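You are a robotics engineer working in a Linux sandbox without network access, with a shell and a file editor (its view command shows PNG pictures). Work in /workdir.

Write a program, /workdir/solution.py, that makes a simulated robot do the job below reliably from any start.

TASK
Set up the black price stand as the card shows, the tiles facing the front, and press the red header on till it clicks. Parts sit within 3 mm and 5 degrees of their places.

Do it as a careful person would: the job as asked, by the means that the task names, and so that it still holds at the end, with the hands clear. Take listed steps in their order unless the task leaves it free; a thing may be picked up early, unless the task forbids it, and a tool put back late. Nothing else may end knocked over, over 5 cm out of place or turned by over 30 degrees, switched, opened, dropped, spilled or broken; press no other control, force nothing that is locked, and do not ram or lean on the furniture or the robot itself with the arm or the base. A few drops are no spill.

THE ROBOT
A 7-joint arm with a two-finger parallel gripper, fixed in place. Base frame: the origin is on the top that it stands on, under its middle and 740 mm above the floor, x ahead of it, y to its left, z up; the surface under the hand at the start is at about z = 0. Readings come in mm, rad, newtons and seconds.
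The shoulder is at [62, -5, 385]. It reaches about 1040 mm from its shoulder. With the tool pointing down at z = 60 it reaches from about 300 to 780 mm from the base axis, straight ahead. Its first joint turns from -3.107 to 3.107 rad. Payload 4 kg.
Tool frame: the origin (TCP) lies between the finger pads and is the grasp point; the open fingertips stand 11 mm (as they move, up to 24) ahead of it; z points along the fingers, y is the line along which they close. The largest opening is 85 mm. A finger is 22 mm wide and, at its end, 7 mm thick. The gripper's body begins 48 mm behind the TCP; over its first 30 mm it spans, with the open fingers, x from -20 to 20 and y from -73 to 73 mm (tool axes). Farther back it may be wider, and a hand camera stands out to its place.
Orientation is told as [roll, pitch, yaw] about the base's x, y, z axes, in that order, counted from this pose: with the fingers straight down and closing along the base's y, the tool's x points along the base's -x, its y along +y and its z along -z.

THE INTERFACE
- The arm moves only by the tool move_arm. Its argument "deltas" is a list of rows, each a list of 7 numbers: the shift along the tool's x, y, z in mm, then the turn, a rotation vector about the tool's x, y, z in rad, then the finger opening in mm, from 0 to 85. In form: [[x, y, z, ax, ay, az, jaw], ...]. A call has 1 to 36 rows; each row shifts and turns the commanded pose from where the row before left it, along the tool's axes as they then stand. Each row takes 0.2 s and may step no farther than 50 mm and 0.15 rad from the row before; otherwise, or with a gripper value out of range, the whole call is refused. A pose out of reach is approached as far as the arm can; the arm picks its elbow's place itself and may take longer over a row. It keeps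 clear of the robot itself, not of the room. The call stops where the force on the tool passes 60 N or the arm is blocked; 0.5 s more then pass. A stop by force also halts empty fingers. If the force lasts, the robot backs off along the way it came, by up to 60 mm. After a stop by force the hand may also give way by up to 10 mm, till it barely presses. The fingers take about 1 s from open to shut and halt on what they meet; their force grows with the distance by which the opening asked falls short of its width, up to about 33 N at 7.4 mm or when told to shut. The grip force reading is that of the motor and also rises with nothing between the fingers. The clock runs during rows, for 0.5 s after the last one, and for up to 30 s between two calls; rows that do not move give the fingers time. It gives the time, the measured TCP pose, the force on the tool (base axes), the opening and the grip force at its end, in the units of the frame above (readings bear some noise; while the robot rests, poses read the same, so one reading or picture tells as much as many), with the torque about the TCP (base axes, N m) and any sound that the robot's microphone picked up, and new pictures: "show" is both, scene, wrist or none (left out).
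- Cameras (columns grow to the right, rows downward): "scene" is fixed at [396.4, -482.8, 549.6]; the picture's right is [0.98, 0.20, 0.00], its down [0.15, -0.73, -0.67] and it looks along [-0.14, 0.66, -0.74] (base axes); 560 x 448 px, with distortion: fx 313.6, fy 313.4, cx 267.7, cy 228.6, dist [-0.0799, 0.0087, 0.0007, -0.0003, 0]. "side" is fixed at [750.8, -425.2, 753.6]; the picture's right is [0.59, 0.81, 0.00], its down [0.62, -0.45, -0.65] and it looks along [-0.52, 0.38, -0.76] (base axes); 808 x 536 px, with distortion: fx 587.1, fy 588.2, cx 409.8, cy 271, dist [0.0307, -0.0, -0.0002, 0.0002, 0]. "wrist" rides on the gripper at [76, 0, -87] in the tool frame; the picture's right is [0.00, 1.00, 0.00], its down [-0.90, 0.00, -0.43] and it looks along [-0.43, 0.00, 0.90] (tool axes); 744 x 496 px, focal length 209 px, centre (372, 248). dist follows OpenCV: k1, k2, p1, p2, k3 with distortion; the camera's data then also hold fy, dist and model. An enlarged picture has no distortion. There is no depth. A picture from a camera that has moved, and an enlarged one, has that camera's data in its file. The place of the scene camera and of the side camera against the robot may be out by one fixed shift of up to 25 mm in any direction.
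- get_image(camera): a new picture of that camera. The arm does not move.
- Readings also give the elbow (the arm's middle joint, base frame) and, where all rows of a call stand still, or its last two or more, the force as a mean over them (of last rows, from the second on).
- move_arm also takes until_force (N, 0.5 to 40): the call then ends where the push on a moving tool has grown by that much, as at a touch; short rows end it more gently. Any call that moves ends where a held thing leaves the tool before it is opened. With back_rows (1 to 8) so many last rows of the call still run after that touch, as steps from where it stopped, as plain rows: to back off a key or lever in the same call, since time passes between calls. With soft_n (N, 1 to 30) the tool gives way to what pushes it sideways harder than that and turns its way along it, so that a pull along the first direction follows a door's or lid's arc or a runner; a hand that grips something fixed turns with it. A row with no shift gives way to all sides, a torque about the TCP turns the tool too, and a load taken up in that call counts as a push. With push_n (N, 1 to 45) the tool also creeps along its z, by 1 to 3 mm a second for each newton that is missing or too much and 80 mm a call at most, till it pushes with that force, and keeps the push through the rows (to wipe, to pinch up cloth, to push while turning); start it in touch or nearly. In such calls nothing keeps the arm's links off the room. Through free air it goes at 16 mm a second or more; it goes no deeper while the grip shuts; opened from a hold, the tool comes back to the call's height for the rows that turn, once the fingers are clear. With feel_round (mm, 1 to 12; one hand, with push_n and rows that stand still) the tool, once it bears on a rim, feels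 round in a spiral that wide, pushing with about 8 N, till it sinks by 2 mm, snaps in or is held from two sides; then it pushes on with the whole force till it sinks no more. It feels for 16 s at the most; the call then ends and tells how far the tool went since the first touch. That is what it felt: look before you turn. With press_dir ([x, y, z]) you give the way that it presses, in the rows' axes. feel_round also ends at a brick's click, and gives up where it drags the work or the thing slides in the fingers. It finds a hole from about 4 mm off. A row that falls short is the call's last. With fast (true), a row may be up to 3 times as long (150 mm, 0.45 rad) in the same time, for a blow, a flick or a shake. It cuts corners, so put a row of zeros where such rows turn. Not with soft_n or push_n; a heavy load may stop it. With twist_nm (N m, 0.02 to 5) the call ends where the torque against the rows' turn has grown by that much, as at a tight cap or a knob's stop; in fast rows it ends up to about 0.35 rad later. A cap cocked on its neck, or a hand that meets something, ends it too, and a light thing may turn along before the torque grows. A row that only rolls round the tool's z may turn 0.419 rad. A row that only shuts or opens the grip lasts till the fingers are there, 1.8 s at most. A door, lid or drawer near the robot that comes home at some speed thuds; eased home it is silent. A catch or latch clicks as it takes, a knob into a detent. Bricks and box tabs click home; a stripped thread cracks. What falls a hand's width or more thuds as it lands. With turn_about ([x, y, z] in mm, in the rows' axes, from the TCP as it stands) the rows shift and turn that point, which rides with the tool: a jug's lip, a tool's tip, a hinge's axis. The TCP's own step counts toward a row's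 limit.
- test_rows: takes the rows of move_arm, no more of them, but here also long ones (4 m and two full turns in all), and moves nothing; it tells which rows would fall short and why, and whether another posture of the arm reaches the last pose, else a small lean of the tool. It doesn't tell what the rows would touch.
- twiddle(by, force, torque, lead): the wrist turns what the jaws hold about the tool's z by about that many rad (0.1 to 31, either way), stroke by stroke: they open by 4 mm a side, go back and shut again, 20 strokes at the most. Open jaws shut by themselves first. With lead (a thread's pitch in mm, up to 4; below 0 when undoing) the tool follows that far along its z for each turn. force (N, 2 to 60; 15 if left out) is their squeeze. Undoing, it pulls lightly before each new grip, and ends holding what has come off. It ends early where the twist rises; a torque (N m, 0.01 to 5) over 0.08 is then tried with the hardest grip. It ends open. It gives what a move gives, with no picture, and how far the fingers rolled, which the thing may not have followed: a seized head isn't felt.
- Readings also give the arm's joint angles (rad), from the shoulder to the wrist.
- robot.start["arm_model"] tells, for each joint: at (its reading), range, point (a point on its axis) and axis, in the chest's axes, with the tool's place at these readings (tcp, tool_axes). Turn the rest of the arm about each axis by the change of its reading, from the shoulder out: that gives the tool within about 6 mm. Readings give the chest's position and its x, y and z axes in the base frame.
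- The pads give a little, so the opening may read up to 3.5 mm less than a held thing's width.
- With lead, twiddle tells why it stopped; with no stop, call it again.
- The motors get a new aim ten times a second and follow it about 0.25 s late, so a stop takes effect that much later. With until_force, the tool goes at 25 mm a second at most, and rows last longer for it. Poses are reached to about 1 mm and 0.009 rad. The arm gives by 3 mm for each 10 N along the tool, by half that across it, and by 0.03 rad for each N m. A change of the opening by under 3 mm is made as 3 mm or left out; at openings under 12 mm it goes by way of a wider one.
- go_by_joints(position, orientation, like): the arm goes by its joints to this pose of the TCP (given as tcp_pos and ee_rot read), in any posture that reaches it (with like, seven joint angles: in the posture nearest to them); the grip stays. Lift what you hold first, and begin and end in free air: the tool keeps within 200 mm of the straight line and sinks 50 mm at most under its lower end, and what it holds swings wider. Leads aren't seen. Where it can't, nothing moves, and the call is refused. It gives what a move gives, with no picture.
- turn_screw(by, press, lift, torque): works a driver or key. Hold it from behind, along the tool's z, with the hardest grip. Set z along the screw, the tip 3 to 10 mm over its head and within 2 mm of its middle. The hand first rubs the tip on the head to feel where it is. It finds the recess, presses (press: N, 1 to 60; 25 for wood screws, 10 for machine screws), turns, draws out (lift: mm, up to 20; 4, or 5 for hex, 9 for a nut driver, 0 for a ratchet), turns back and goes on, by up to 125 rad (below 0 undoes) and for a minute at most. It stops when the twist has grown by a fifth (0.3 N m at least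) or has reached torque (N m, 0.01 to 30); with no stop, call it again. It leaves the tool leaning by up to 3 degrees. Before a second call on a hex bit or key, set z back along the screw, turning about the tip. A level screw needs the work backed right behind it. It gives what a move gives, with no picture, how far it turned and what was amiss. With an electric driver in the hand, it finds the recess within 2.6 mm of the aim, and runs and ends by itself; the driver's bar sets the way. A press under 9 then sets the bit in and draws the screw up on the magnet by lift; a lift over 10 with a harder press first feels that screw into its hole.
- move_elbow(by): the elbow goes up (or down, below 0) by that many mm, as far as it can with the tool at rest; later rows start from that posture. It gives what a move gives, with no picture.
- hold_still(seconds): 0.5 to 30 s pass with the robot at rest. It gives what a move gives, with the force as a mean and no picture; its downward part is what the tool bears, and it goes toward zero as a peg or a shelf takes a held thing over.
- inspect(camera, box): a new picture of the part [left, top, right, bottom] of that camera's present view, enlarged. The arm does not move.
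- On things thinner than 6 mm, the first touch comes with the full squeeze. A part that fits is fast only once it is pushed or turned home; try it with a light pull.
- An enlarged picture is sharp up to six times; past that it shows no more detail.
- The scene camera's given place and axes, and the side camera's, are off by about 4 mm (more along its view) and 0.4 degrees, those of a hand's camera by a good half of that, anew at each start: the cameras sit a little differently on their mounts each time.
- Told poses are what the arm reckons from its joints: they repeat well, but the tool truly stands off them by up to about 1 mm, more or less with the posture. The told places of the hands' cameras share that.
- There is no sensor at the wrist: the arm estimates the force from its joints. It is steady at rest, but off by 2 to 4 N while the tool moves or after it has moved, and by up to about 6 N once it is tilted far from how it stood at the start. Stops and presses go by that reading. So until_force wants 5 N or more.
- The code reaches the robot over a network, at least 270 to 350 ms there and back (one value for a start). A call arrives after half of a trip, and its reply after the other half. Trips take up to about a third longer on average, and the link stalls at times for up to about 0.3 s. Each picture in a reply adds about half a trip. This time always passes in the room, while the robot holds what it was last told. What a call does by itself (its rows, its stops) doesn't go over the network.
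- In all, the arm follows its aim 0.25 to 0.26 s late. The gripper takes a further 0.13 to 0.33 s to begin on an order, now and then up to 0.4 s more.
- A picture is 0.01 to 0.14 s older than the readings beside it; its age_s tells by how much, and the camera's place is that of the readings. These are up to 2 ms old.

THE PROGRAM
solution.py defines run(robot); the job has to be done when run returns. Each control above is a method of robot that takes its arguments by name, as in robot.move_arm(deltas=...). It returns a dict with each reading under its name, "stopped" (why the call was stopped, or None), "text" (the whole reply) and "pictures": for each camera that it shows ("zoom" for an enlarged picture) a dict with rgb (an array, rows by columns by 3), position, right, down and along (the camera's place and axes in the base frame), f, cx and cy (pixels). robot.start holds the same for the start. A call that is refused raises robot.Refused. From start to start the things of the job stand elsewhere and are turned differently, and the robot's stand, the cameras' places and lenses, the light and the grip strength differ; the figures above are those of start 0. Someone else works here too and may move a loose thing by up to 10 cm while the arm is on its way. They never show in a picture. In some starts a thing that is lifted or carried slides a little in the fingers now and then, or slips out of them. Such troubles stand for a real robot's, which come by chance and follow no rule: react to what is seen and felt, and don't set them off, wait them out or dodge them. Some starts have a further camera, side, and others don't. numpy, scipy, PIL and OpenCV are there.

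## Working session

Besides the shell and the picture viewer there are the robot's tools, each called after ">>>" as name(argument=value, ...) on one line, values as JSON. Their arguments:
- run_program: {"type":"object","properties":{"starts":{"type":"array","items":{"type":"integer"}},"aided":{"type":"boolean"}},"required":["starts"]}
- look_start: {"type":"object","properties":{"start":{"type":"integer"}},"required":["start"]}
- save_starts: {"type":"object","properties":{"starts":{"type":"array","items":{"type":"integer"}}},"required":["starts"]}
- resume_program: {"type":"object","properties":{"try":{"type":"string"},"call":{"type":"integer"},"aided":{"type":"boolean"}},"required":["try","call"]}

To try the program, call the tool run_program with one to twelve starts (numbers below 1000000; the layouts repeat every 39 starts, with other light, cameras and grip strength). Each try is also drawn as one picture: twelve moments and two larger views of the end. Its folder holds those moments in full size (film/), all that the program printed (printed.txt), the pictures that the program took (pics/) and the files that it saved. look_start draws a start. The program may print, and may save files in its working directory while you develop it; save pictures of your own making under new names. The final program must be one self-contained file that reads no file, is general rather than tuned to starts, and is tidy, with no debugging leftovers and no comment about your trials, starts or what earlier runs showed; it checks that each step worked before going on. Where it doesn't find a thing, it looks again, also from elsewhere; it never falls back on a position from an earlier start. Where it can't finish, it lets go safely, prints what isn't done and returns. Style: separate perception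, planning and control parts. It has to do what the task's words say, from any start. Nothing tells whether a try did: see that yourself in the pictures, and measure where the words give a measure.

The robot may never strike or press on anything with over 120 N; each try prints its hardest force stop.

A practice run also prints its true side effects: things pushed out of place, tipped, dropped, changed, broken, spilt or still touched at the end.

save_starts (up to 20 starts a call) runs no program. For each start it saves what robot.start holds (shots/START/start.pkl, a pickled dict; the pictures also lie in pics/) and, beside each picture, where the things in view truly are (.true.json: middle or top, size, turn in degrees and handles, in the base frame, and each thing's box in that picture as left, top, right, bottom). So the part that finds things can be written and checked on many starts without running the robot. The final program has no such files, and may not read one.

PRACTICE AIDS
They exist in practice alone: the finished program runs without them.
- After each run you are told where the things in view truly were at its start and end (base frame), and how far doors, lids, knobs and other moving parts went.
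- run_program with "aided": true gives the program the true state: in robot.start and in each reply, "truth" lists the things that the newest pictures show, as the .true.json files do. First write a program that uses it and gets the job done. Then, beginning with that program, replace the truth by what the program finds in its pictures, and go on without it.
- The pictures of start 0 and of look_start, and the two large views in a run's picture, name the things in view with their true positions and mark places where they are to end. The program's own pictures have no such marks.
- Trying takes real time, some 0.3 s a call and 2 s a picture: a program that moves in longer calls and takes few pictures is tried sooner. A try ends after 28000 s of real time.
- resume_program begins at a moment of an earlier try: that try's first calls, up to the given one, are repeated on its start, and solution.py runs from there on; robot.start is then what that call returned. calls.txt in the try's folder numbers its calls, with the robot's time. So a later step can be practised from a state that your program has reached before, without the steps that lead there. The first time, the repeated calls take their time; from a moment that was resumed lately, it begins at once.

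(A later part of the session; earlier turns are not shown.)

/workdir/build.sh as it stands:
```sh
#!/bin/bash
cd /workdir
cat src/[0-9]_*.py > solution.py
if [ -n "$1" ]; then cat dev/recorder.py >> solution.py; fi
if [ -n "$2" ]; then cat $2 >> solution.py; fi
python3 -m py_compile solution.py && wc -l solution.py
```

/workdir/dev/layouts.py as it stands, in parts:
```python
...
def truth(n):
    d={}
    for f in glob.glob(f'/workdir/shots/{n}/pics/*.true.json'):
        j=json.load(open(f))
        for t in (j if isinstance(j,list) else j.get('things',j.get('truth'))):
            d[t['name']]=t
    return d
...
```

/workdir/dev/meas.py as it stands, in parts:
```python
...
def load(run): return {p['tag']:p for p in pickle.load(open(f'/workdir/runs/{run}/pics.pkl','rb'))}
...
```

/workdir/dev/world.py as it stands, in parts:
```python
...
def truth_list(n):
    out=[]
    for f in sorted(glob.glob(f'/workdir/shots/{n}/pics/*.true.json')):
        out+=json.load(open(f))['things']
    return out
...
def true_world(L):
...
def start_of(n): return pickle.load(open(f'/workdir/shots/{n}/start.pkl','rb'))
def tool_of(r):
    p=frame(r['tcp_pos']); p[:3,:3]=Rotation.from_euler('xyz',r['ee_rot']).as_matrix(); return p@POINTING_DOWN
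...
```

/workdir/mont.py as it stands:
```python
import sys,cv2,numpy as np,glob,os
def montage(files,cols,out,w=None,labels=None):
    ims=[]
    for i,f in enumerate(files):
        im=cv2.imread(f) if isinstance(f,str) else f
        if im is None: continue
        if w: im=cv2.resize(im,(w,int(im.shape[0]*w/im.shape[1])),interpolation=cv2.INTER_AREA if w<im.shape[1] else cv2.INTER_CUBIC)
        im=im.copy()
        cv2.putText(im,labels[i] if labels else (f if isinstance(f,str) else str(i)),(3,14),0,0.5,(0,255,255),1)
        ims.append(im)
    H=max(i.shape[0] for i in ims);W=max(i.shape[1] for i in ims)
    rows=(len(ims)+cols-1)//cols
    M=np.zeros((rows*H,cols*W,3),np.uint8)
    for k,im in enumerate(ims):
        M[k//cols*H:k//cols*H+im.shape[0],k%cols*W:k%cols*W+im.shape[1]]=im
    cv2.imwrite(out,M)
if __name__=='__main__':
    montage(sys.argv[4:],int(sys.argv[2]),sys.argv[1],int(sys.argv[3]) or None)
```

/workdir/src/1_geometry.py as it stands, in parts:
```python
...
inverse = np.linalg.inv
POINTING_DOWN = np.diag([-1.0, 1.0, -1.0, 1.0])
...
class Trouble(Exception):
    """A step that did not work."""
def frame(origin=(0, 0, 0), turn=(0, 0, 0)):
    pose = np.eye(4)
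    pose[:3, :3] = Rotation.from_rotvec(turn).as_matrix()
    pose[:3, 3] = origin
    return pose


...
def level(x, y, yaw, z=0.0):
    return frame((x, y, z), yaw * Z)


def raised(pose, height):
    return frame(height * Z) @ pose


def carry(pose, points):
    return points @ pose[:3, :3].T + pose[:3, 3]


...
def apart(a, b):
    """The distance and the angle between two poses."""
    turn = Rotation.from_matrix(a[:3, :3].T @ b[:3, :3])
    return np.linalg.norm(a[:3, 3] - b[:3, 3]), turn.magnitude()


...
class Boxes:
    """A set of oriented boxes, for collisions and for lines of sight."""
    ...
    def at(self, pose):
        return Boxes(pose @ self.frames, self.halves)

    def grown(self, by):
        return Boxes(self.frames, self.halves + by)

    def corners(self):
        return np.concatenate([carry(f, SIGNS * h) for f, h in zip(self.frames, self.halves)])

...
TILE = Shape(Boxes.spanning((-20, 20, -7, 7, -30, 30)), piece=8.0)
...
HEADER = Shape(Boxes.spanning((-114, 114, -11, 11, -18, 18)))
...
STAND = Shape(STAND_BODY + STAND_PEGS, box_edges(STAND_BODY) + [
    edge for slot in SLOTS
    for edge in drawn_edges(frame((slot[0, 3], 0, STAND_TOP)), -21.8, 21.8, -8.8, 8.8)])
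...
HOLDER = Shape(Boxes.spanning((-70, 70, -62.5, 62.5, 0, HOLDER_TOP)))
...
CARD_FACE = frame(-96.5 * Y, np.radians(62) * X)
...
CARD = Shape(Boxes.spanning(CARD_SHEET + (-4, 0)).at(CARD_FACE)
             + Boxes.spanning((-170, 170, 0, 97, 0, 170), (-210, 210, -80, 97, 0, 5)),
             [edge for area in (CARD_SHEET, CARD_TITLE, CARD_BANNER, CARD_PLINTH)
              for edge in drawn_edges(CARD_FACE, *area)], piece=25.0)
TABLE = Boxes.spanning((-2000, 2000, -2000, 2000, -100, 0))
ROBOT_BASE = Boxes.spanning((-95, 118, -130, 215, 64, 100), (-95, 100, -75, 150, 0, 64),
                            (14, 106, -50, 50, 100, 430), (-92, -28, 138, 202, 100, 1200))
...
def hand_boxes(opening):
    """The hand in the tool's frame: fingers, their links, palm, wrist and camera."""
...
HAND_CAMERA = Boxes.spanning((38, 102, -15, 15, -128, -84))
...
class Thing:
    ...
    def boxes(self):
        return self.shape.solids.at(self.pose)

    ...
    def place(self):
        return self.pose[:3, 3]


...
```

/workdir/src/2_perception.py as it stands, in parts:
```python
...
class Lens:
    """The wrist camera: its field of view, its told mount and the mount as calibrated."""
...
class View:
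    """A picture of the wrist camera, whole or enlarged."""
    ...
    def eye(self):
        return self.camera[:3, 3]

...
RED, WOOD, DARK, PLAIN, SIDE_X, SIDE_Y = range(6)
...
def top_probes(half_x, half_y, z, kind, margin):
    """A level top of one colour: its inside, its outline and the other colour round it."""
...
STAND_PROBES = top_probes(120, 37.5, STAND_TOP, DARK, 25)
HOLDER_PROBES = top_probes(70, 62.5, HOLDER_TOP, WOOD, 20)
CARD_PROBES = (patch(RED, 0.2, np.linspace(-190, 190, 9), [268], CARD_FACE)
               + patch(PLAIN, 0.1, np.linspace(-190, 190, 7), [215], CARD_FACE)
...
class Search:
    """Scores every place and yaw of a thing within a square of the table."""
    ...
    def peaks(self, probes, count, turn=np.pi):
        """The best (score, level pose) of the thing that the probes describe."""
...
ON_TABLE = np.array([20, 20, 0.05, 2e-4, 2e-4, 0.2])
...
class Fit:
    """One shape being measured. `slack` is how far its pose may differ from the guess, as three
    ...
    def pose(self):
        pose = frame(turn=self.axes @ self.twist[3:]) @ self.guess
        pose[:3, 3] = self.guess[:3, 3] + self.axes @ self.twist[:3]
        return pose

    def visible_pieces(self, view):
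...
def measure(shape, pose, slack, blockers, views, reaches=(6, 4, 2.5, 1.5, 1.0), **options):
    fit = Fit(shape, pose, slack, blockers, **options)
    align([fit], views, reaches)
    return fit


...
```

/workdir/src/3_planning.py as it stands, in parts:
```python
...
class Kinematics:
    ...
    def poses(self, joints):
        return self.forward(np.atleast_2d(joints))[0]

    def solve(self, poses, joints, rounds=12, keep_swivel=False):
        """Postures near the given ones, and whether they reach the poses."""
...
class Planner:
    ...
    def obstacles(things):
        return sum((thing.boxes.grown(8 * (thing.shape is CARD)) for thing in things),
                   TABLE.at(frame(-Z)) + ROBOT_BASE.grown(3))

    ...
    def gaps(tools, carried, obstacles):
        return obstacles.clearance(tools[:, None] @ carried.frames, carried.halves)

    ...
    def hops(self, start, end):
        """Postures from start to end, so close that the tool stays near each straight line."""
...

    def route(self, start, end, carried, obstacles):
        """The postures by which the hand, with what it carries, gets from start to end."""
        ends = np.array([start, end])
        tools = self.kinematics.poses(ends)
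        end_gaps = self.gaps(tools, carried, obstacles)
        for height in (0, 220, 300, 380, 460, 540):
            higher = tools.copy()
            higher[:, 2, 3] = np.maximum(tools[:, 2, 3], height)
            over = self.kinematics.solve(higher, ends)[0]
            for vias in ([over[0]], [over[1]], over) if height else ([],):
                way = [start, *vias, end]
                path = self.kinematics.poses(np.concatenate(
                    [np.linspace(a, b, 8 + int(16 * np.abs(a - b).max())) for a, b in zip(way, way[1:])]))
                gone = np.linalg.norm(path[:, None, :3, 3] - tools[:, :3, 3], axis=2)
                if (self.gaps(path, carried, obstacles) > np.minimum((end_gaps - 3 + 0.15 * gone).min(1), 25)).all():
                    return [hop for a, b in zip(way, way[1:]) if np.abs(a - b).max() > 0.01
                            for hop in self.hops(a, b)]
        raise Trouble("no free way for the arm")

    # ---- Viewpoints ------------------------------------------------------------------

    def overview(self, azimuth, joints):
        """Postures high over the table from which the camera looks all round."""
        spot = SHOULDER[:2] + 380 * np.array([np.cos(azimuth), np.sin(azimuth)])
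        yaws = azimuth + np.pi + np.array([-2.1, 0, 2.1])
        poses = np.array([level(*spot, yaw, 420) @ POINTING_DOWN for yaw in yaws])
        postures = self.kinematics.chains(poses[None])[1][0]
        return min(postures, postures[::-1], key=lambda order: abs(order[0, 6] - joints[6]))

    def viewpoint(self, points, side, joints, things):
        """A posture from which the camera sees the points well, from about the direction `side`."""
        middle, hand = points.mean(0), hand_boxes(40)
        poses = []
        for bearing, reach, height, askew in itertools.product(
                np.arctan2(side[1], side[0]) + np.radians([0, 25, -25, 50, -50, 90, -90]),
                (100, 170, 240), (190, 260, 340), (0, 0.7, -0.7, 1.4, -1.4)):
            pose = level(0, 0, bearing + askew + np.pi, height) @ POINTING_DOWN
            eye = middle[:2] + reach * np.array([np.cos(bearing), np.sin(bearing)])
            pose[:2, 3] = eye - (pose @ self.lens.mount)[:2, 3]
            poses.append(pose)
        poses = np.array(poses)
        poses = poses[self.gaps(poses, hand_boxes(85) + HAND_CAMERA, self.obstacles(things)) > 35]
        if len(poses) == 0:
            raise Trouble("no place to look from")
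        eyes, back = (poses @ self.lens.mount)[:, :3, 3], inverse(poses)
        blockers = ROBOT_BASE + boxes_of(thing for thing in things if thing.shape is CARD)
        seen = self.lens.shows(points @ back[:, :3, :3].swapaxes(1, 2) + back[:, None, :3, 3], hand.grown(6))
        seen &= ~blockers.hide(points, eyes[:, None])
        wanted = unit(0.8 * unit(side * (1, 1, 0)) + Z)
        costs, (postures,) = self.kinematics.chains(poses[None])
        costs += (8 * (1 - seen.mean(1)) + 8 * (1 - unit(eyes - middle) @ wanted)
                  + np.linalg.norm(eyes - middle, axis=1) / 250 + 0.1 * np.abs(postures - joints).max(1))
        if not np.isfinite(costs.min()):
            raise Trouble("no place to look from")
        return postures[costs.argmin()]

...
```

```bash
cd /workdir/dev && cat > t3.py <<'EOF'
from world import *
np.set_printoptions(precision=2,suppress=True,linewidth=160)
for n in (21,30):
    W,q,m=pickle.load(open(f'../tmp/fail{n}.pkl','rb')); st=start_of(n)
    for t in W.values(): t.shape={'stand':STAND,'header':HEADER,'card':CARD,'A':HOLDER,'B':HOLDER}.get(t.name,TILE)
    lens=Lens(st['pictures']['wrist'],tool_of(st)); P=Planner(st,lens)
    print(n,{k:t.place for k,t in W.items() if t.shape is not TILE}); print(W['header'].pose)
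    print(q,m.before_pick,m.before_place); T=P.kinematics.poses(np.array([q,m.before_pick,m.before_place])); print(T[:,:3,3],T[:,:3,2])
    print(P.gaps(T,hand_boxes(m.width+16)+HAND_CAMERA,P.obstacles(W.values())))
EOF
python3 t3.py
```

```text
21 {'stand': array([ 335., -161.,    0.]), 'header': array([ 520., -190.,  114.]), 'card': array([ 375., -457.,    0.]), 'A': array([ 653.81, -258.12,    0.  ]), 'B': array([  53.12, -247.53,    0.  ])}
[[   0.    0.   -1.  520.]
 [   0.    1.    0. -190.]
 [   1.    0.    0.  114.]
 [   0.    0.    0.    1.]]
[ 0.35  1.02  0.01  1.69  1.04  1.23 -2.71] [-1.35  0.8  -0.7   2.47  0.26 -0.53  0.69] [-0.34  0.99  0.    1.5   0.18  1.42  0.16]
[[ 520.   -103.29  164.06]
 [ 448.42 -190.    185.58]
 [ 353.48 -162.62  145.55]] [[-0.   -0.87 -0.5 ]
 [ 0.71 -0.   -0.71]
 [-0.7   0.06 -0.71]]
[ 40.    29.62 -38.  ]
30 {'stand': array([460.,  55.,   0.]), 'header': array([520., 320., 114.]), 'A': array([ 310.42, -143.37,    0.  ]), 'B': array([713.02, 227.54,   0.  ]), 'card': array([187.94, 172.77,   0.  ])}
[[ -0.  -0.  -1. 520.]
 [  0.  -1.   0. 320.]
 [ -1.   0.   0. 114.]
 [  0.   0.   0.   1.]]
[ 0.06  0.81 -0.01  1.81 -1.15  0.88  2.44] [ 1.07  0.71  0.    2.14  1.77  0.69 -2.74] [ 0.33  1.12 -0.    1.17  0.24  1.61  0.26]
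[[520.   249.2  184.8 ]
 [451.95 320.   182.05]
 [471.67  64.45 142.02]] [[ 0.    0.71 -0.71]
 [ 0.71 -0.   -0.71]
 [-0.55 -0.44 -0.71]]
[35.83 14.08 40.  ]
```

```bash
cd /workdir && ls runs/006_start1 runs/006_start1/pics | head -50; cat runs/006_start1/pics/$(ls runs/006_start1/pics | grep zoom | grep json | head -1); echo; head -8 runs/006_start1/calls.txt | cut -c1-200; df -h /workdir /tmp; du -sh runs/*
```

```text
runs/006_start1:
calls.txt
film
film.png
pics
pics.pkl
printed.txt
solution.py

runs/006_start1/pics:
000_scene.json
000_scene.png
000_side.json
000_side.png
000_wrist.json
000_wrist.png
001_wrist.json
001_wrist.png
002_zoom.json
002_zoom.png
006_side.json
006_side.png
007_zoom.json
007_zoom.png
008_scene.json
008_scene.png
009_zoom.json
009_zoom.png
013_side.json
013_side.png
014_zoom.json
014_zoom.png
015_scene.json
015_scene.png
016_zoom.json
016_zoom.png
018_side.json
018_side.png
019_zoom.json
019_zoom.png
020_scene.json
020_scene.png
021_zoom.json
021_zoom.png
025_wrist.json
025_wrist.png
026_zoom.json
026_zoom.png
029_wrist.json
029_wrist.png
{"position": [466.1, -45.2, 379.5], "right": [-0.0003, 1.0, -0.0006], "down": [0.9029, 0.0006, 0.4297], "along": [0.4297, -0.0005, -0.9029], "f": 708.0, "cx": 372.0, "cy": -12.4, "age_s": 0.024}
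1 0.3 s get_image
2 0.9 s inspect
3 4.0 s go_by_joints
4 5.1 s move_arm
5 5.5 s get_image
6 6.0 s inspect
7 6.5 s get_image
8 7.1 s inspect
Filesystem      Size  Used Avail Use% Mounted on
/dev/vda        252G  1.7G   80G   3% /
/dev/vda        252G  1.7G   80G   3% /
1.5M	runs/002_start1
33M	runs/004_start13
39M	runs/005_start13
46M	runs/006_start1
5.5M	runs/007_start1
6.2M	runs/008_start1
```

```bash
cd /workdir && python3 - <<'EOF'
p='/workdir/src/3_planning.py'
s=open(p).read()
old=s[s.index("    def route(self"):s.index("    # ---- Viewpoints")]
new='''    def route(self, start, end, carried, obstacles):
        """The postures by which the hand, with what it carries, gets from start to end."""
        ends = np.array([start, end])
        tools = self.kinematics.poses(ends)
        end_gaps, ways = self.gaps(tools, carried, obstacles), [[start, end]]
        for height, back in itertools.product((220, 300, 380, 460, 540), (0, 100)):
            away = tools @ frame(-back * Z)
            away[:, 2, 3] = np.maximum(away[:, 2, 3], height)
            one, two = self.kinematics.solve(away, ends)[0]
            ways += [[start, one, end], [start, two, end], [start, one, two, end]]
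        best, most_room = None, -12.0
        for way in ways:
            path = self.kinematics.poses(np.concatenate(
                [np.linspace(a, b, 8 + int(16 * np.abs(a - b).max())) for a, b in zip(way, way[1:])]))
            gone = np.linalg.norm(path[:, None, :3, 3] - tools[:, :3, 3], axis=2)
            gaps = self.gaps(path, carried, obstacles)
            room = (gaps - np.minimum((end_gaps - 3 + 0.1 * gone).min(1), 25)).min()
            if room > most_room and gaps.min() > min(end_gaps.min() - 1, 8):
                best, most_room = way, room
            if most_room > 0:
                break
        if best is None:
            raise Trouble("no free way for the arm")
        return [hop for a, b in zip(best, best[1:]) if np.abs(a - b).max() > 0.01 for hop in self.hops(a, b)]

'''
s=s.replace(old,new)
open(p,'w').write(s)
EOF
cat > src/4_control.py <<'EOF'


# ======================================================================================
# Control
# ======================================================================================

class Arm:
    """The robot's calls, and what they last told."""

    def __init__(self, robot):
        self.robot, self.jaw, self.sounds = robot, 85.0, []
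        self.note(robot.start)
        self.lens = Lens(robot.start["pictures"]["wrist"], self.pose)

    def note(self, reply):
        self.pose = frame(reply["tcp_pos"], Rotation.from_euler("xyz", reply["ee_rot"]).as_rotvec()) @ POINTING_DOWN
        self.joints, self.force = np.array(reply["joint angles"]), np.array(reply["force"])
        self.opening, self.stopped = reply["gripper_width"], reply["stopped"]
        if reply.get("heard"):
            self.sounds.append(str(reply["heard"]))

    def call(self, name, **arguments):
        try:
            return getattr(self.robot, name)(**arguments)
        except self.robot.Refused as refusal:
            raise Trouble(f"{name} was refused: {refusal}") from None

    def go(self, posture, pose):
        """Goes by the joints to a posture, whose tool pose is `pose`."""
        angles = Rotation.from_matrix((pose @ POINTING_DOWN)[:3, :3]).as_euler("xyz")
        self.note(self.call("go_by_joints", position=pose[:3, 3].tolist(), orientation=angles.tolist(),
                            like=posture.tolist()))
        if apart(self.pose, pose)[0] > 8:
            raise Trouble(f"the arm stopped on its way: {self.stopped}")

    def move(self, target, step=20.0, **options):
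        """Moves the tool on a straight line, in rows of about `step` mm."""
        way = inverse(self.pose) @ target
        turn = Rotation.from_matrix(way[:3, :3]).as_rotvec()
        count = int(np.clip(np.ceil(max(np.linalg.norm(way[:3, 3]) / step, np.linalg.norm(turn) / 0.05)), 1, 36))
        rows = [[*Rotation.from_rotvec(-turn * k / count).apply(way[:3, 3] / count), *turn / count, self.jaw]
                for k in range(count)]
        self.note(self.call("move_arm", deltas=np.array(rows).tolist(), **options))

    def set_jaw(self, opening):
        self.jaw = float(opening)
        self.note(self.call("move_arm", deltas=[[0, 0, 0, 0, 0, 0, self.jaw]]))

    def rest(self, seconds=0.5):
        self.note(self.call("hold_still", seconds=seconds))

    def look(self, points=None):
        """A view of the wrist camera: the whole, or enlarged on the given points."""
        if points is None:
            picture = self.call("get_image", camera="wrist")["pictures"]["wrist"]
        else:
            pixels = np.clip(self.lens.pixels(carry(inverse(self.pose), points)), 0, self.lens.size)
            low, high = pixels.min(0), pixels.max(0)
            half = np.minimum(np.maximum((high - low) / 2 + 8, self.lens.size / 12), self.lens.size / 2)
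            middle = np.clip((low + high) / 2, half, self.lens.size - half)
            box = [int(edge) for edge in (*middle - half, *middle + half)]
            picture = self.call("inspect", camera="wrist", box=box)["pictures"]["zoom"]
        view = View(picture, self.lens, self.opening)
        self.pose = view.tool
        return view
EOF
cat > dev/collect.py <<'EOF'


import pickle
def run(robot):
    arm = Arm(robot); P = Planner(robot.start, arm.lens); rec = []; truth = {}
    def see(reply):
        for t in reply.get("truth", []) or []:
            truth[(t["name"], round(t["centre"][0] / 20), round(t["centre"][1] / 20))] = t
    see(robot.start)
    call = arm.call
    def spy(name, **k):
        r = call(name, **k); see(r)
        if name in ("get_image", "inspect"):
            pic = dict(list(r["pictures"].values())[0]); pic["opening"] = arm.opening; pic["tag"] = tag[0]
            pic["truth"] = r.get("truth"); rec.append(pic)
        return r
    arm.call = spy; tag = ["over"]
    def travel(posture, obstacles):
        for hop in P.route(arm.joints, posture, hand_boxes(85) + HAND_CAMERA, obstacles):
            arm.go(hop, P.kinematics.poses(hop)[0])
    scene = robot.start["pictures"]["scene"]
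    aim = scene["position"] - scene["along"] * scene["position"][2] / scene["along"][2]
    arm.move(raised(arm.pose, 400 - arm.pose[2, 3]), 30)
    tall = P.obstacles([]) + TABLE.at(frame(300 * Z))
    for posture in P.overview(np.arctan2(aim[1], aim[0] - 60), arm.joints):
        travel(posture, tall); arm.look()
    def tpose(t, z=None): return level(*t["centre"][:2], np.radians(t["yaw"]), t["centre"][2] if z is None else z)
    d = {t["name"]: t for t in truth.values()}
    print(sorted(d))
    h = d["sale header"]
    W = dict(stand=Thing("stand", STAND, tpose(d["price stand"], 0)),
             A=Thing("A", HOLDER, tpose(d["currency tile"], 0) @ frame((-36, -40, 0))),
             header=Thing("header", HEADER, tpose(h) @ (frame(turn=np.pi / 2 * X) if h["tilt"] > 45 else np.eye(4))),
             card=Thing("card", CARD, tpose([d[k] for k in d if "card" in k][0], 0)),
             B=Thing("B", HOLDER, tpose(d["number six tile"], 0) @ frame((36, 40, 0))))
    for name, thing in W.items():
        points = thing.boxes.corners()
        if thing.shape is HOLDER: points = np.vstack([points, points + 51 * Z])
        if thing.shape is CARD: points = carry(thing.pose @ CARD_FACE, np.array([(x, y, 1) for x in (-170, 170) for y in (35, 205)]))
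        for sign in (-1, 1) if thing.shape is not CARD else (-1,):
            side = sign * np.cross(Z, thing.pose[:3, 0])
            try:
                travel(P.viewpoint(points, side, arm.joints, W.values()), P.obstacles(W.values()))
            except Trouble as e:
                print(name, sign, e); continue
            tag[0] = f"{name}{sign}"; arm.look(points)
    pickle.dump(dict(pics=rec, truth=list(truth.values()), start={k: v for k, v in robot.start.items()}), open("rec.pkl", "wb"))
EOF
echo > dev/recorder.py; ./build.sh dev dev/collect.py; cd dev; python3 t_plan.py 21 30
```

```text
1074 solution.py
21 init 0.4 | 6 2.1w14l15/15h12 | 2b 2.1w14l15/15h12 | AED 0.5w14l0/0h22 | 2a 0.6w14l0/0h12 | header 8.8w36l30/60h22 7.2w22l45/45h44  17.0s
30 init 0.3 | AED 1.1w14l15/15h12 | 2a 1.1w14l15/15h12 | 6 0.5w14l0/0h12 | 2b 1.1w14l15/15h12 | header 7.6w36l45/45h23 5.9w22l45/45h33  15.5s
```

>>> run_program(starts=[0,19], aided=true)

```text
start 0: the program crashed; ended at 22 s after 7 calls; force stops 0; side effects: none; picture: runs/009_start0/film.png
truly, at the start (base frame, mm): price stand middle [275.0, -142.0, 42.0], turned -163.0 degrees; currency tile middle [516.0, -305.0, 39.0], turned -164.0 degrees; number two tile middle [563.0, -209.0, 39.0], turned -164.0 degrees; number six tile middle [33.0, -176.0, 39.0], turned -158.0 degrees; number two tile middle [-4.0, -277.0, 39.0], turned -158.0 degrees; sale header middle [257.0, -313.0, 18.0], turned -178.0 degrees; number nine tile middle [494.0, -228.0, 39.0], turned -164.0 degrees; number three tile middle [585.0, -286.0, 39.0], turned -164.0 degrees; tile holder middle [539.0, -257.0, 9.0], turned -164.0 degrees
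truly, at the end (base frame, mm): price stand middle [275.0, -142.0, 42.0], turned -163.0 degrees; currency tile middle [516.0, -305.0, 39.0], turned -164.0 degrees; number two tile middle [563.0, -209.0, 39.0], turned -164.0 degrees; number six tile middle [33.0, -176.0, 39.0], turned -158.0 degrees; number two tile middle [-4.0, -277.0, 39.0], turned -158.0 degrees; sale header middle [257.0, -313.0, 18.0], turned -178.0 degrees
['currency tile', 'number nine tile', 'number six tile', 'number three tile', 'number two tile', 'price stand', 'sale header', 'tile holder']
Traceback (most recent call last):
  File "solution.py", line 1061, in run
    card=Thing("card", CARD, tpose([d[k] for k in d if "card" in k][0], 0)),
                                   ~~~~~~~~~~~~~~~~~~~~~~~~~~~~~~~~^^^
IndexError: list index out of range

start 19: the program ran to its end; ended at 83 s after 25 calls; force stops 0; side effects: none; picture: runs/009_start19/film.png
truly, at the start (base frame, mm): price stand middle [343.0, -174.0, 42.0], turned 179.0 degrees; currency tile middle [596.0, -192.0, 39.0], turned 167.0 degrees; number two tile middle [684.0, -130.0, 39.0], turned 167.0 degrees; number six tile middle [143.0, -162.0, 39.0], turned -162.0 degrees; number two tile middle [99.0, -260.0, 39.0], turned -162.0 degrees; sale header middle [406.0, -247.0, 11.0], turned 0.0 degrees; number nine tile middle [614.0, -114.0, 39.0], turned 167.0 degrees
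truly, at the end (base frame, mm): price stand middle [343.0, -174.0, 42.0], turned 179.0 degrees; currency tile middle [596.0, -192.0, 39.0], turned 167.0 degrees; number two tile middle [684.0, -130.0, 39.0], turned 167.0 degrees; number six tile middle [143.0, -162.0, 39.0], turned -162.0 degrees; number two tile middle [99.0, -260.0, 39.0], turned -162.0 degrees; sale header middle [406.0, -247.0, 11.0], turned 0.0 degrees; price change card middle [236.0, -455.0, 133.0], turned -180.0 degrees; number nine tile middle [168.0, -238.0, 39.0], turned -162.0 degrees; tile holder middle [121.0, -211.0, 9.0], turned -162.0 degrees; number four tile middle [75.0, -184.0, 39.0], turned -162.0 degrees
['currency tile', 'number nine tile', 'number six tile', 'number two tile', 'price change card', 'price stand', 'sale header']
```

```bash
cd /workdir && ls runs/009_start0/pics runs/009_start19/pics | tr '\n' ' '; python3 mont.py tmp/a.png 3 520 runs/009_start0/pics/00[3-9]_wrist.png runs/009_start19/pics/00[3-9]_wrist.png runs/009_start19/pics/0*_zoom.png
```

```text
runs/009_start0/pics: 000_scene.json 000_scene.png 000_side.json 000_side.png 000_wrist.json 000_wrist.png 004_wrist.json 004_wrist.png 007_wrist.json 007_wrist.png 010_wrist.json 010_wrist.png  runs/009_start19/pics: 000_scene.json 000_scene.png 000_side.json 000_side.png 000_wrist.json 000_wrist.png 003_wrist.json 003_wrist.png 007_wrist.json 007_wrist.png 010_wrist.json 010_wrist.png 013_zoom.json 013_zoom.png 016_zoom.json 016_zoom.png 018_zoom.json 018_zoom.png 021_zoom.json 021_zoom.png 023_zoom.json 023_zoom.png 026_zoom.json 026_zoom.png 029_zoom.json 029_zoom.png 031_zoom.json 031_zoom.png 034_zoom.json 034_zoom.png 
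```

View /workdir/tmp/a.png

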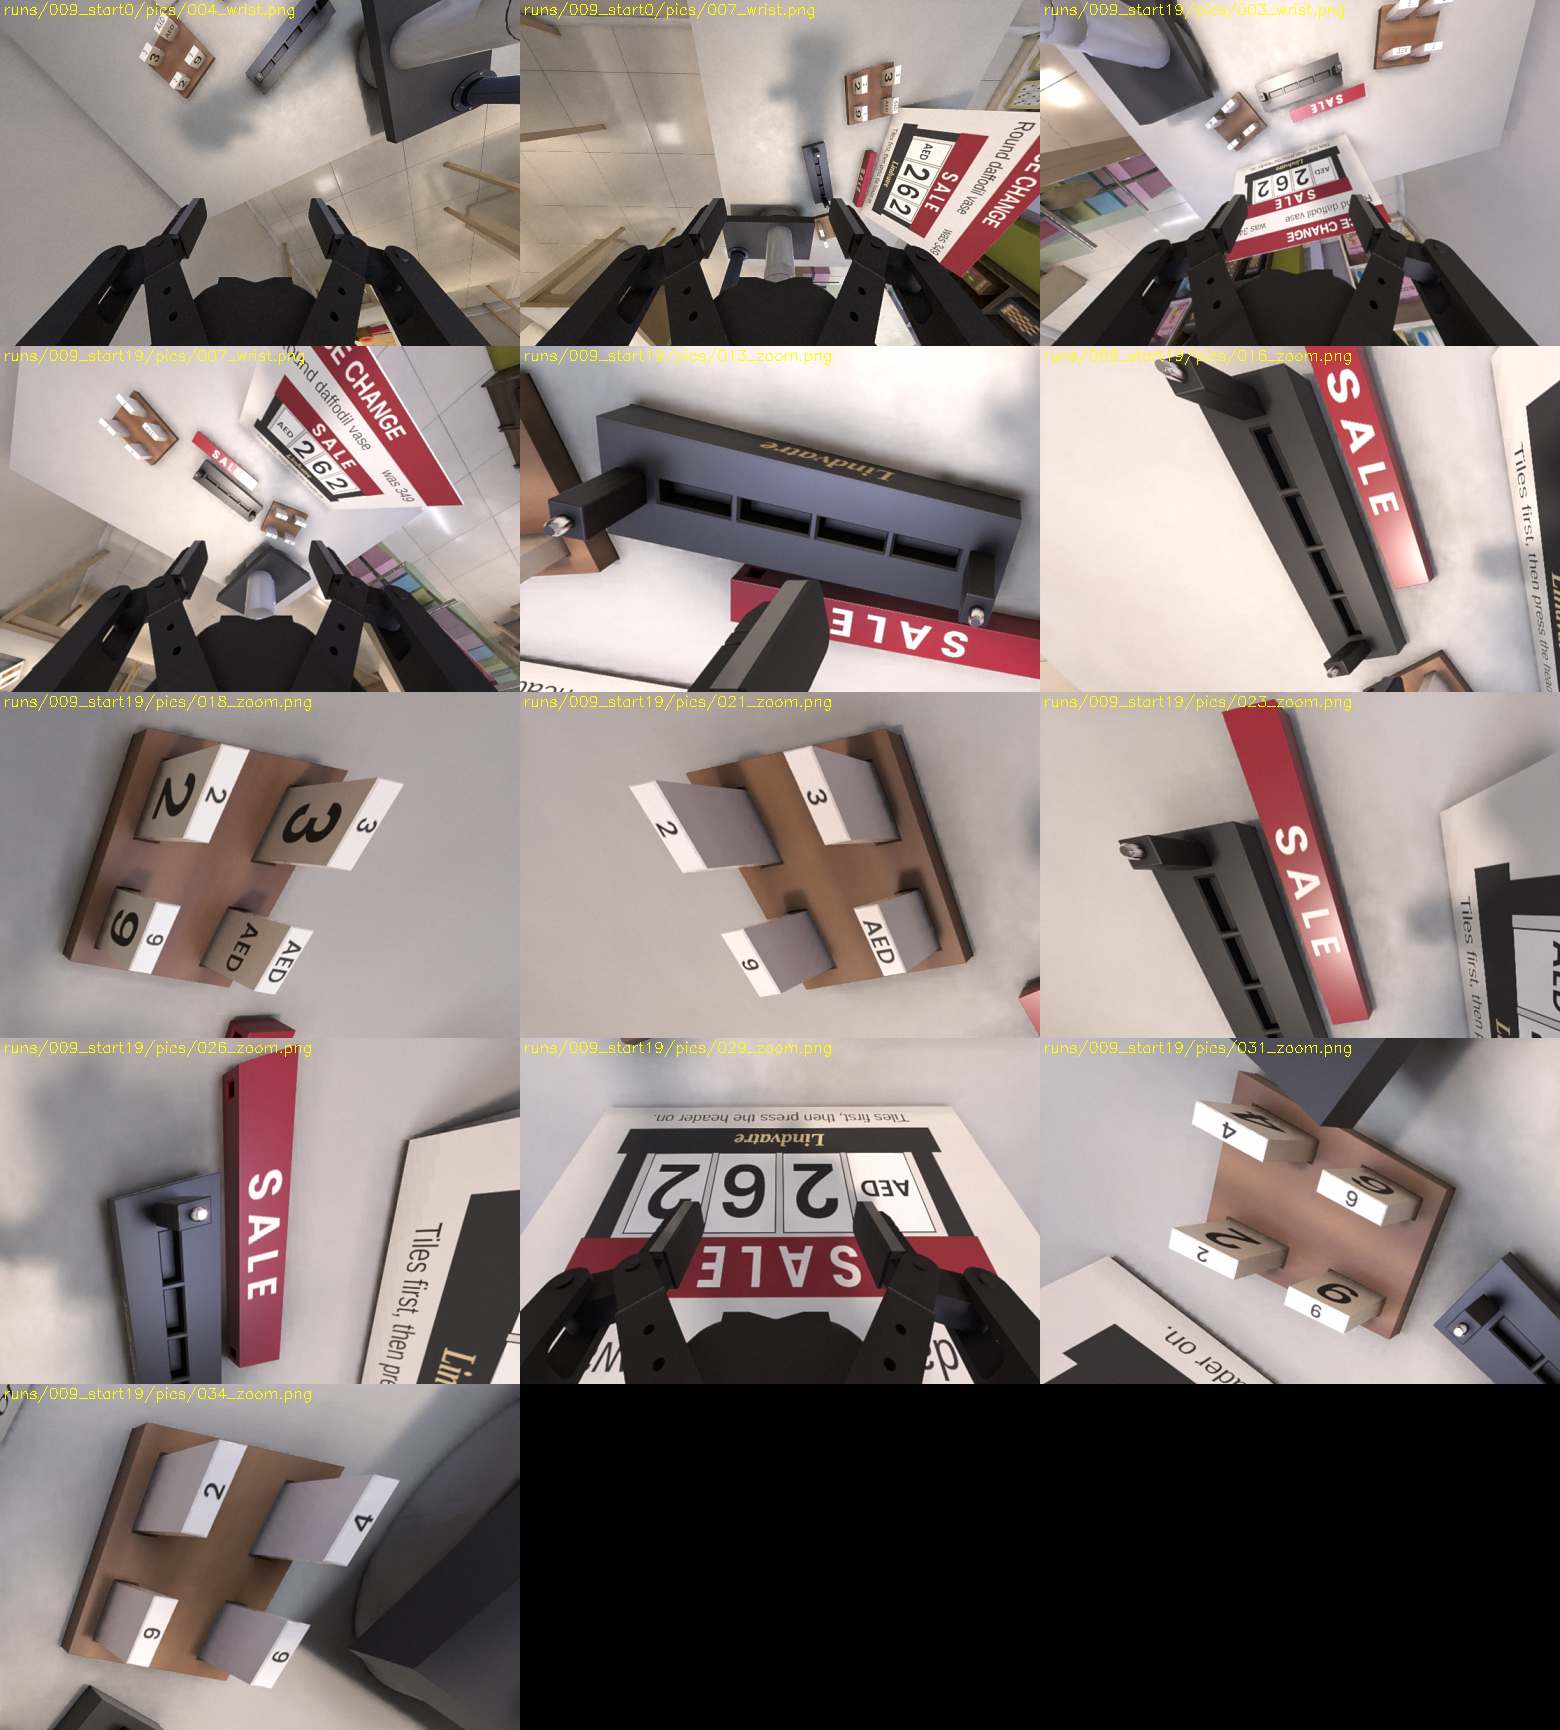

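```bash
cd /workdir && cat >> dev/world.py <<'EOF'
def load_pic(f):
    p={k:(np.array(v) if isinstance(v,list) else v) for k,v in json.load(open(f[:-4]+'.json')).items()}
    p['rgb']=cv2.imread(f)[...,::-1].copy(); return p
def draw(img,view,shape,pose,col=(0,255,0),blockers=Boxes()):
    f=Fit(shape,pose,ON_TABLE,blockers)
    for pc in f.visible_pieces(view):
        u=view.pixels(pc)-0.5
        cv2.line(img,tuple((u[0]*16).astype(int)),tuple((u[-1]*16).astype(int)),col,1,cv2.LINE_AA,4)
    return img
def bgr(view): return view.rgb[...,::-1].astype(np.uint8).copy()
def yaw_of(p): return np.degrees(np.arctan2(p[1,0],p[0,0]))
def err(a,b,sym=180):
    return np.r_[(a-b)[:2,3],(yaw_of(a)-yaw_of(b)+sym/2)%sym-sym/2]
np.set_printoptions(precision=2,suppress=True,linewidth=170)
EOF
python3 - <<'EOF'
p='/workdir/src/2_perception.py'
s=open(p).read()
s=s.replace('''CARD_PROBES = (patch''','''UPRIGHT, LYING = frame(18 * Z), frame(11 * Z, np.pi / 2 * X)
HEADER_PROBES = top_probes(114, 11, 36, RED, 40), top_probes(114, 18, 22, RED, 30)
CARD_PROBES = (patch''')
open(p,'w').write(s)
EOF
./build.sh; cd dev; cat > t4.py <<'EOF'
from world import *
for run,n in (('009_start0',0),('009_start19',19)):
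    st=start_of(n); lens=Lens(st['pictures']['wrist'],tool_of(st))
    views=[View(load_pic(f),lens,85) for f in sorted(glob.glob(f'../runs/{run}/pics/*_wrist.png'))[1:4]]
    W=true_world(truth_list(n))
    t=time.time()
    S=Search(views,views[0].tool[:3,3],600,6,ROBOT_BASE); print('init',time.time()-t)
    for name,probes,turn in (('card',CARD_PROBES,2*np.pi),('stand',STAND_PROBES,np.pi),('holder',HOLDER_PROBES,np.pi),('header',HEADER_PROBES[0],np.pi),('header',HEADER_PROBES[1],np.pi)):
        t=time.time()
        print(name,[(round(float(s),2),p[:2,3].round().tolist(),round(yaw_of(p))) for s,p in S.peaks(probes,4,turn)],round(time.time()-t,1))
    print({k:(w.place[:2].round().tolist(),round(yaw_of(w.pose))) for k,w in W.items() if w.shape is not TILE})
EOF
python3 t4.py
```

```text
1028 solution.py
init 0.5183937549591064
card [(0.91, [308.0, -455.0], -178), (0.44, [254.0, -455.0], -176), (0.42, [290.0, -503.0], 155), (0.41, [362.0, -437.0], 180)] 2.0
stand [(0.46, [-124.0, -593.0], 0), (0.39, [98.0, 25.0], 90), (0.37, [278.0, -137.0], 17), (0.37, [98.0, 79.0], 90)] 0.5
holder [(0.77, [536.0, -245.0], 17), (0.58, [8.0, -215.0], 17), (0.45, [530.0, -257.0], 105), (0.4, [14.0, -227.0], 117)] 0.5
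header [(0.81, [260.0, -311.0], 0), (0.6, [320.0, -575.0], 0), (0.56, [218.0, -317.0], 0), (0.43, [308.0, -311.0], 5)] 0.5
header [(0.69, [266.0, -311.0], 3), (0.5, [230.0, -323.0], 3), (0.47, [320.0, -593.0], 177), (0.37, [422.0, -569.0], 83)] 0.5
{'stand': ([275.0, -142.0], -163), 'header': ([257.0, -313.0], -178), 'A': ([540.0, -257.0], -164), 'B': ([15.0, -227.0], -158)}
init 0.6007139682769775
card [(0.96, [240.0, -457.0], 180), (0.45, [186.0, -463.0], -178), (0.41, [294.0, -463.0], -178), (0.39, [30.0, -517.0], -153)] 1.8
stand [(0.46, [90.0, 5.0], 90), (0.38, [342.0, -193.0], 0), (0.38, [276.0, -421.0], 3), (0.37, [0.0, -85.0], 0)] 0.5
holder [(0.72, [636.0, -175.0], 167), (0.54, [126.0, -229.0], 21), (0.51, [618.0, -163.0], 75), (0.43, [138.0, -211.0], 105)] 0.4
header [(0.55, [414.0, -697.0], 3), (0.52, [456.0, -697.0], 0), (0.5, [396.0, -253.0], 0), (0.46, [480.0, -625.0], 0)] 0.5
header [(0.69, [408.0, -247.0], 0), (0.42, [-174.0, -655.0], 0), (0.4, [408.0, -703.0], 3), (0.4, [84.0, -499.0], 177)] 0.5
{'stand': ([343.0, -174.0], 179), 'header': ([406.0, -247.0], 0), 'A': ([640.0, -161.0], 167), 'B': ([121.0, -211.0], -162)}
```

```bash
cd /workdir && python3 - <<'EOF'
p='/workdir/dev/collect.py'
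s=open(p).read()
s=s.replace('''    for posture in P.overview(np.arctan2(aim[1], aim[0] - 60), arm.joints):
        travel(posture, tall); arm.look()
''','''    views = []
    for posture in P.overview(np.arctan2(aim[1], aim[0] - 60), arm.joints):
        travel(posture, tall); views.append(arm.look())
    score, card = Search(views, arm.pose[:3, 3], 600, 6, ROBOT_BASE).peaks(CARD_PROBES, 1, 2 * np.pi)[0]
    fit = measure(CARD, card, ON_TABLE, ROBOT_BASE, views, (12, 8, 4, 2))
    print("card", round(score, 2), round(fit.match, 2), fit.pose[:2, 3].round(), np.degrees(np.arctan2(fit.pose[1, 0], fit.pose[0, 0])).round())
''')
s=s.replace('''tpose([d[k] for k in d if "card" in k][0], 0))''','fit.pose)').replace("    print(sorted(d))\n","")
s=s.replace("dict(pics=rec,","dict(pics=rec, card=fit.pose,")
open(p,'w').write(s)
p='/workdir/src/3_planning.py'
s=open(p).read()
s=s.replace("middle, hand = points.mean(0), hand_boxes(40)","middle, hand = points.mean(0), hand_boxes(85)").replace("hand.grown(6))","hand.grown(4))")
s=s.replace("poses[self.gaps(poses, hand_boxes(85) + HAND_CAMERA,","poses[self.gaps(poses, hand + HAND_CAMERA,")
open(p,'w').write(s)
EOF
./build.sh dev dev/collect.py
```

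```text
1079 solution.py
```

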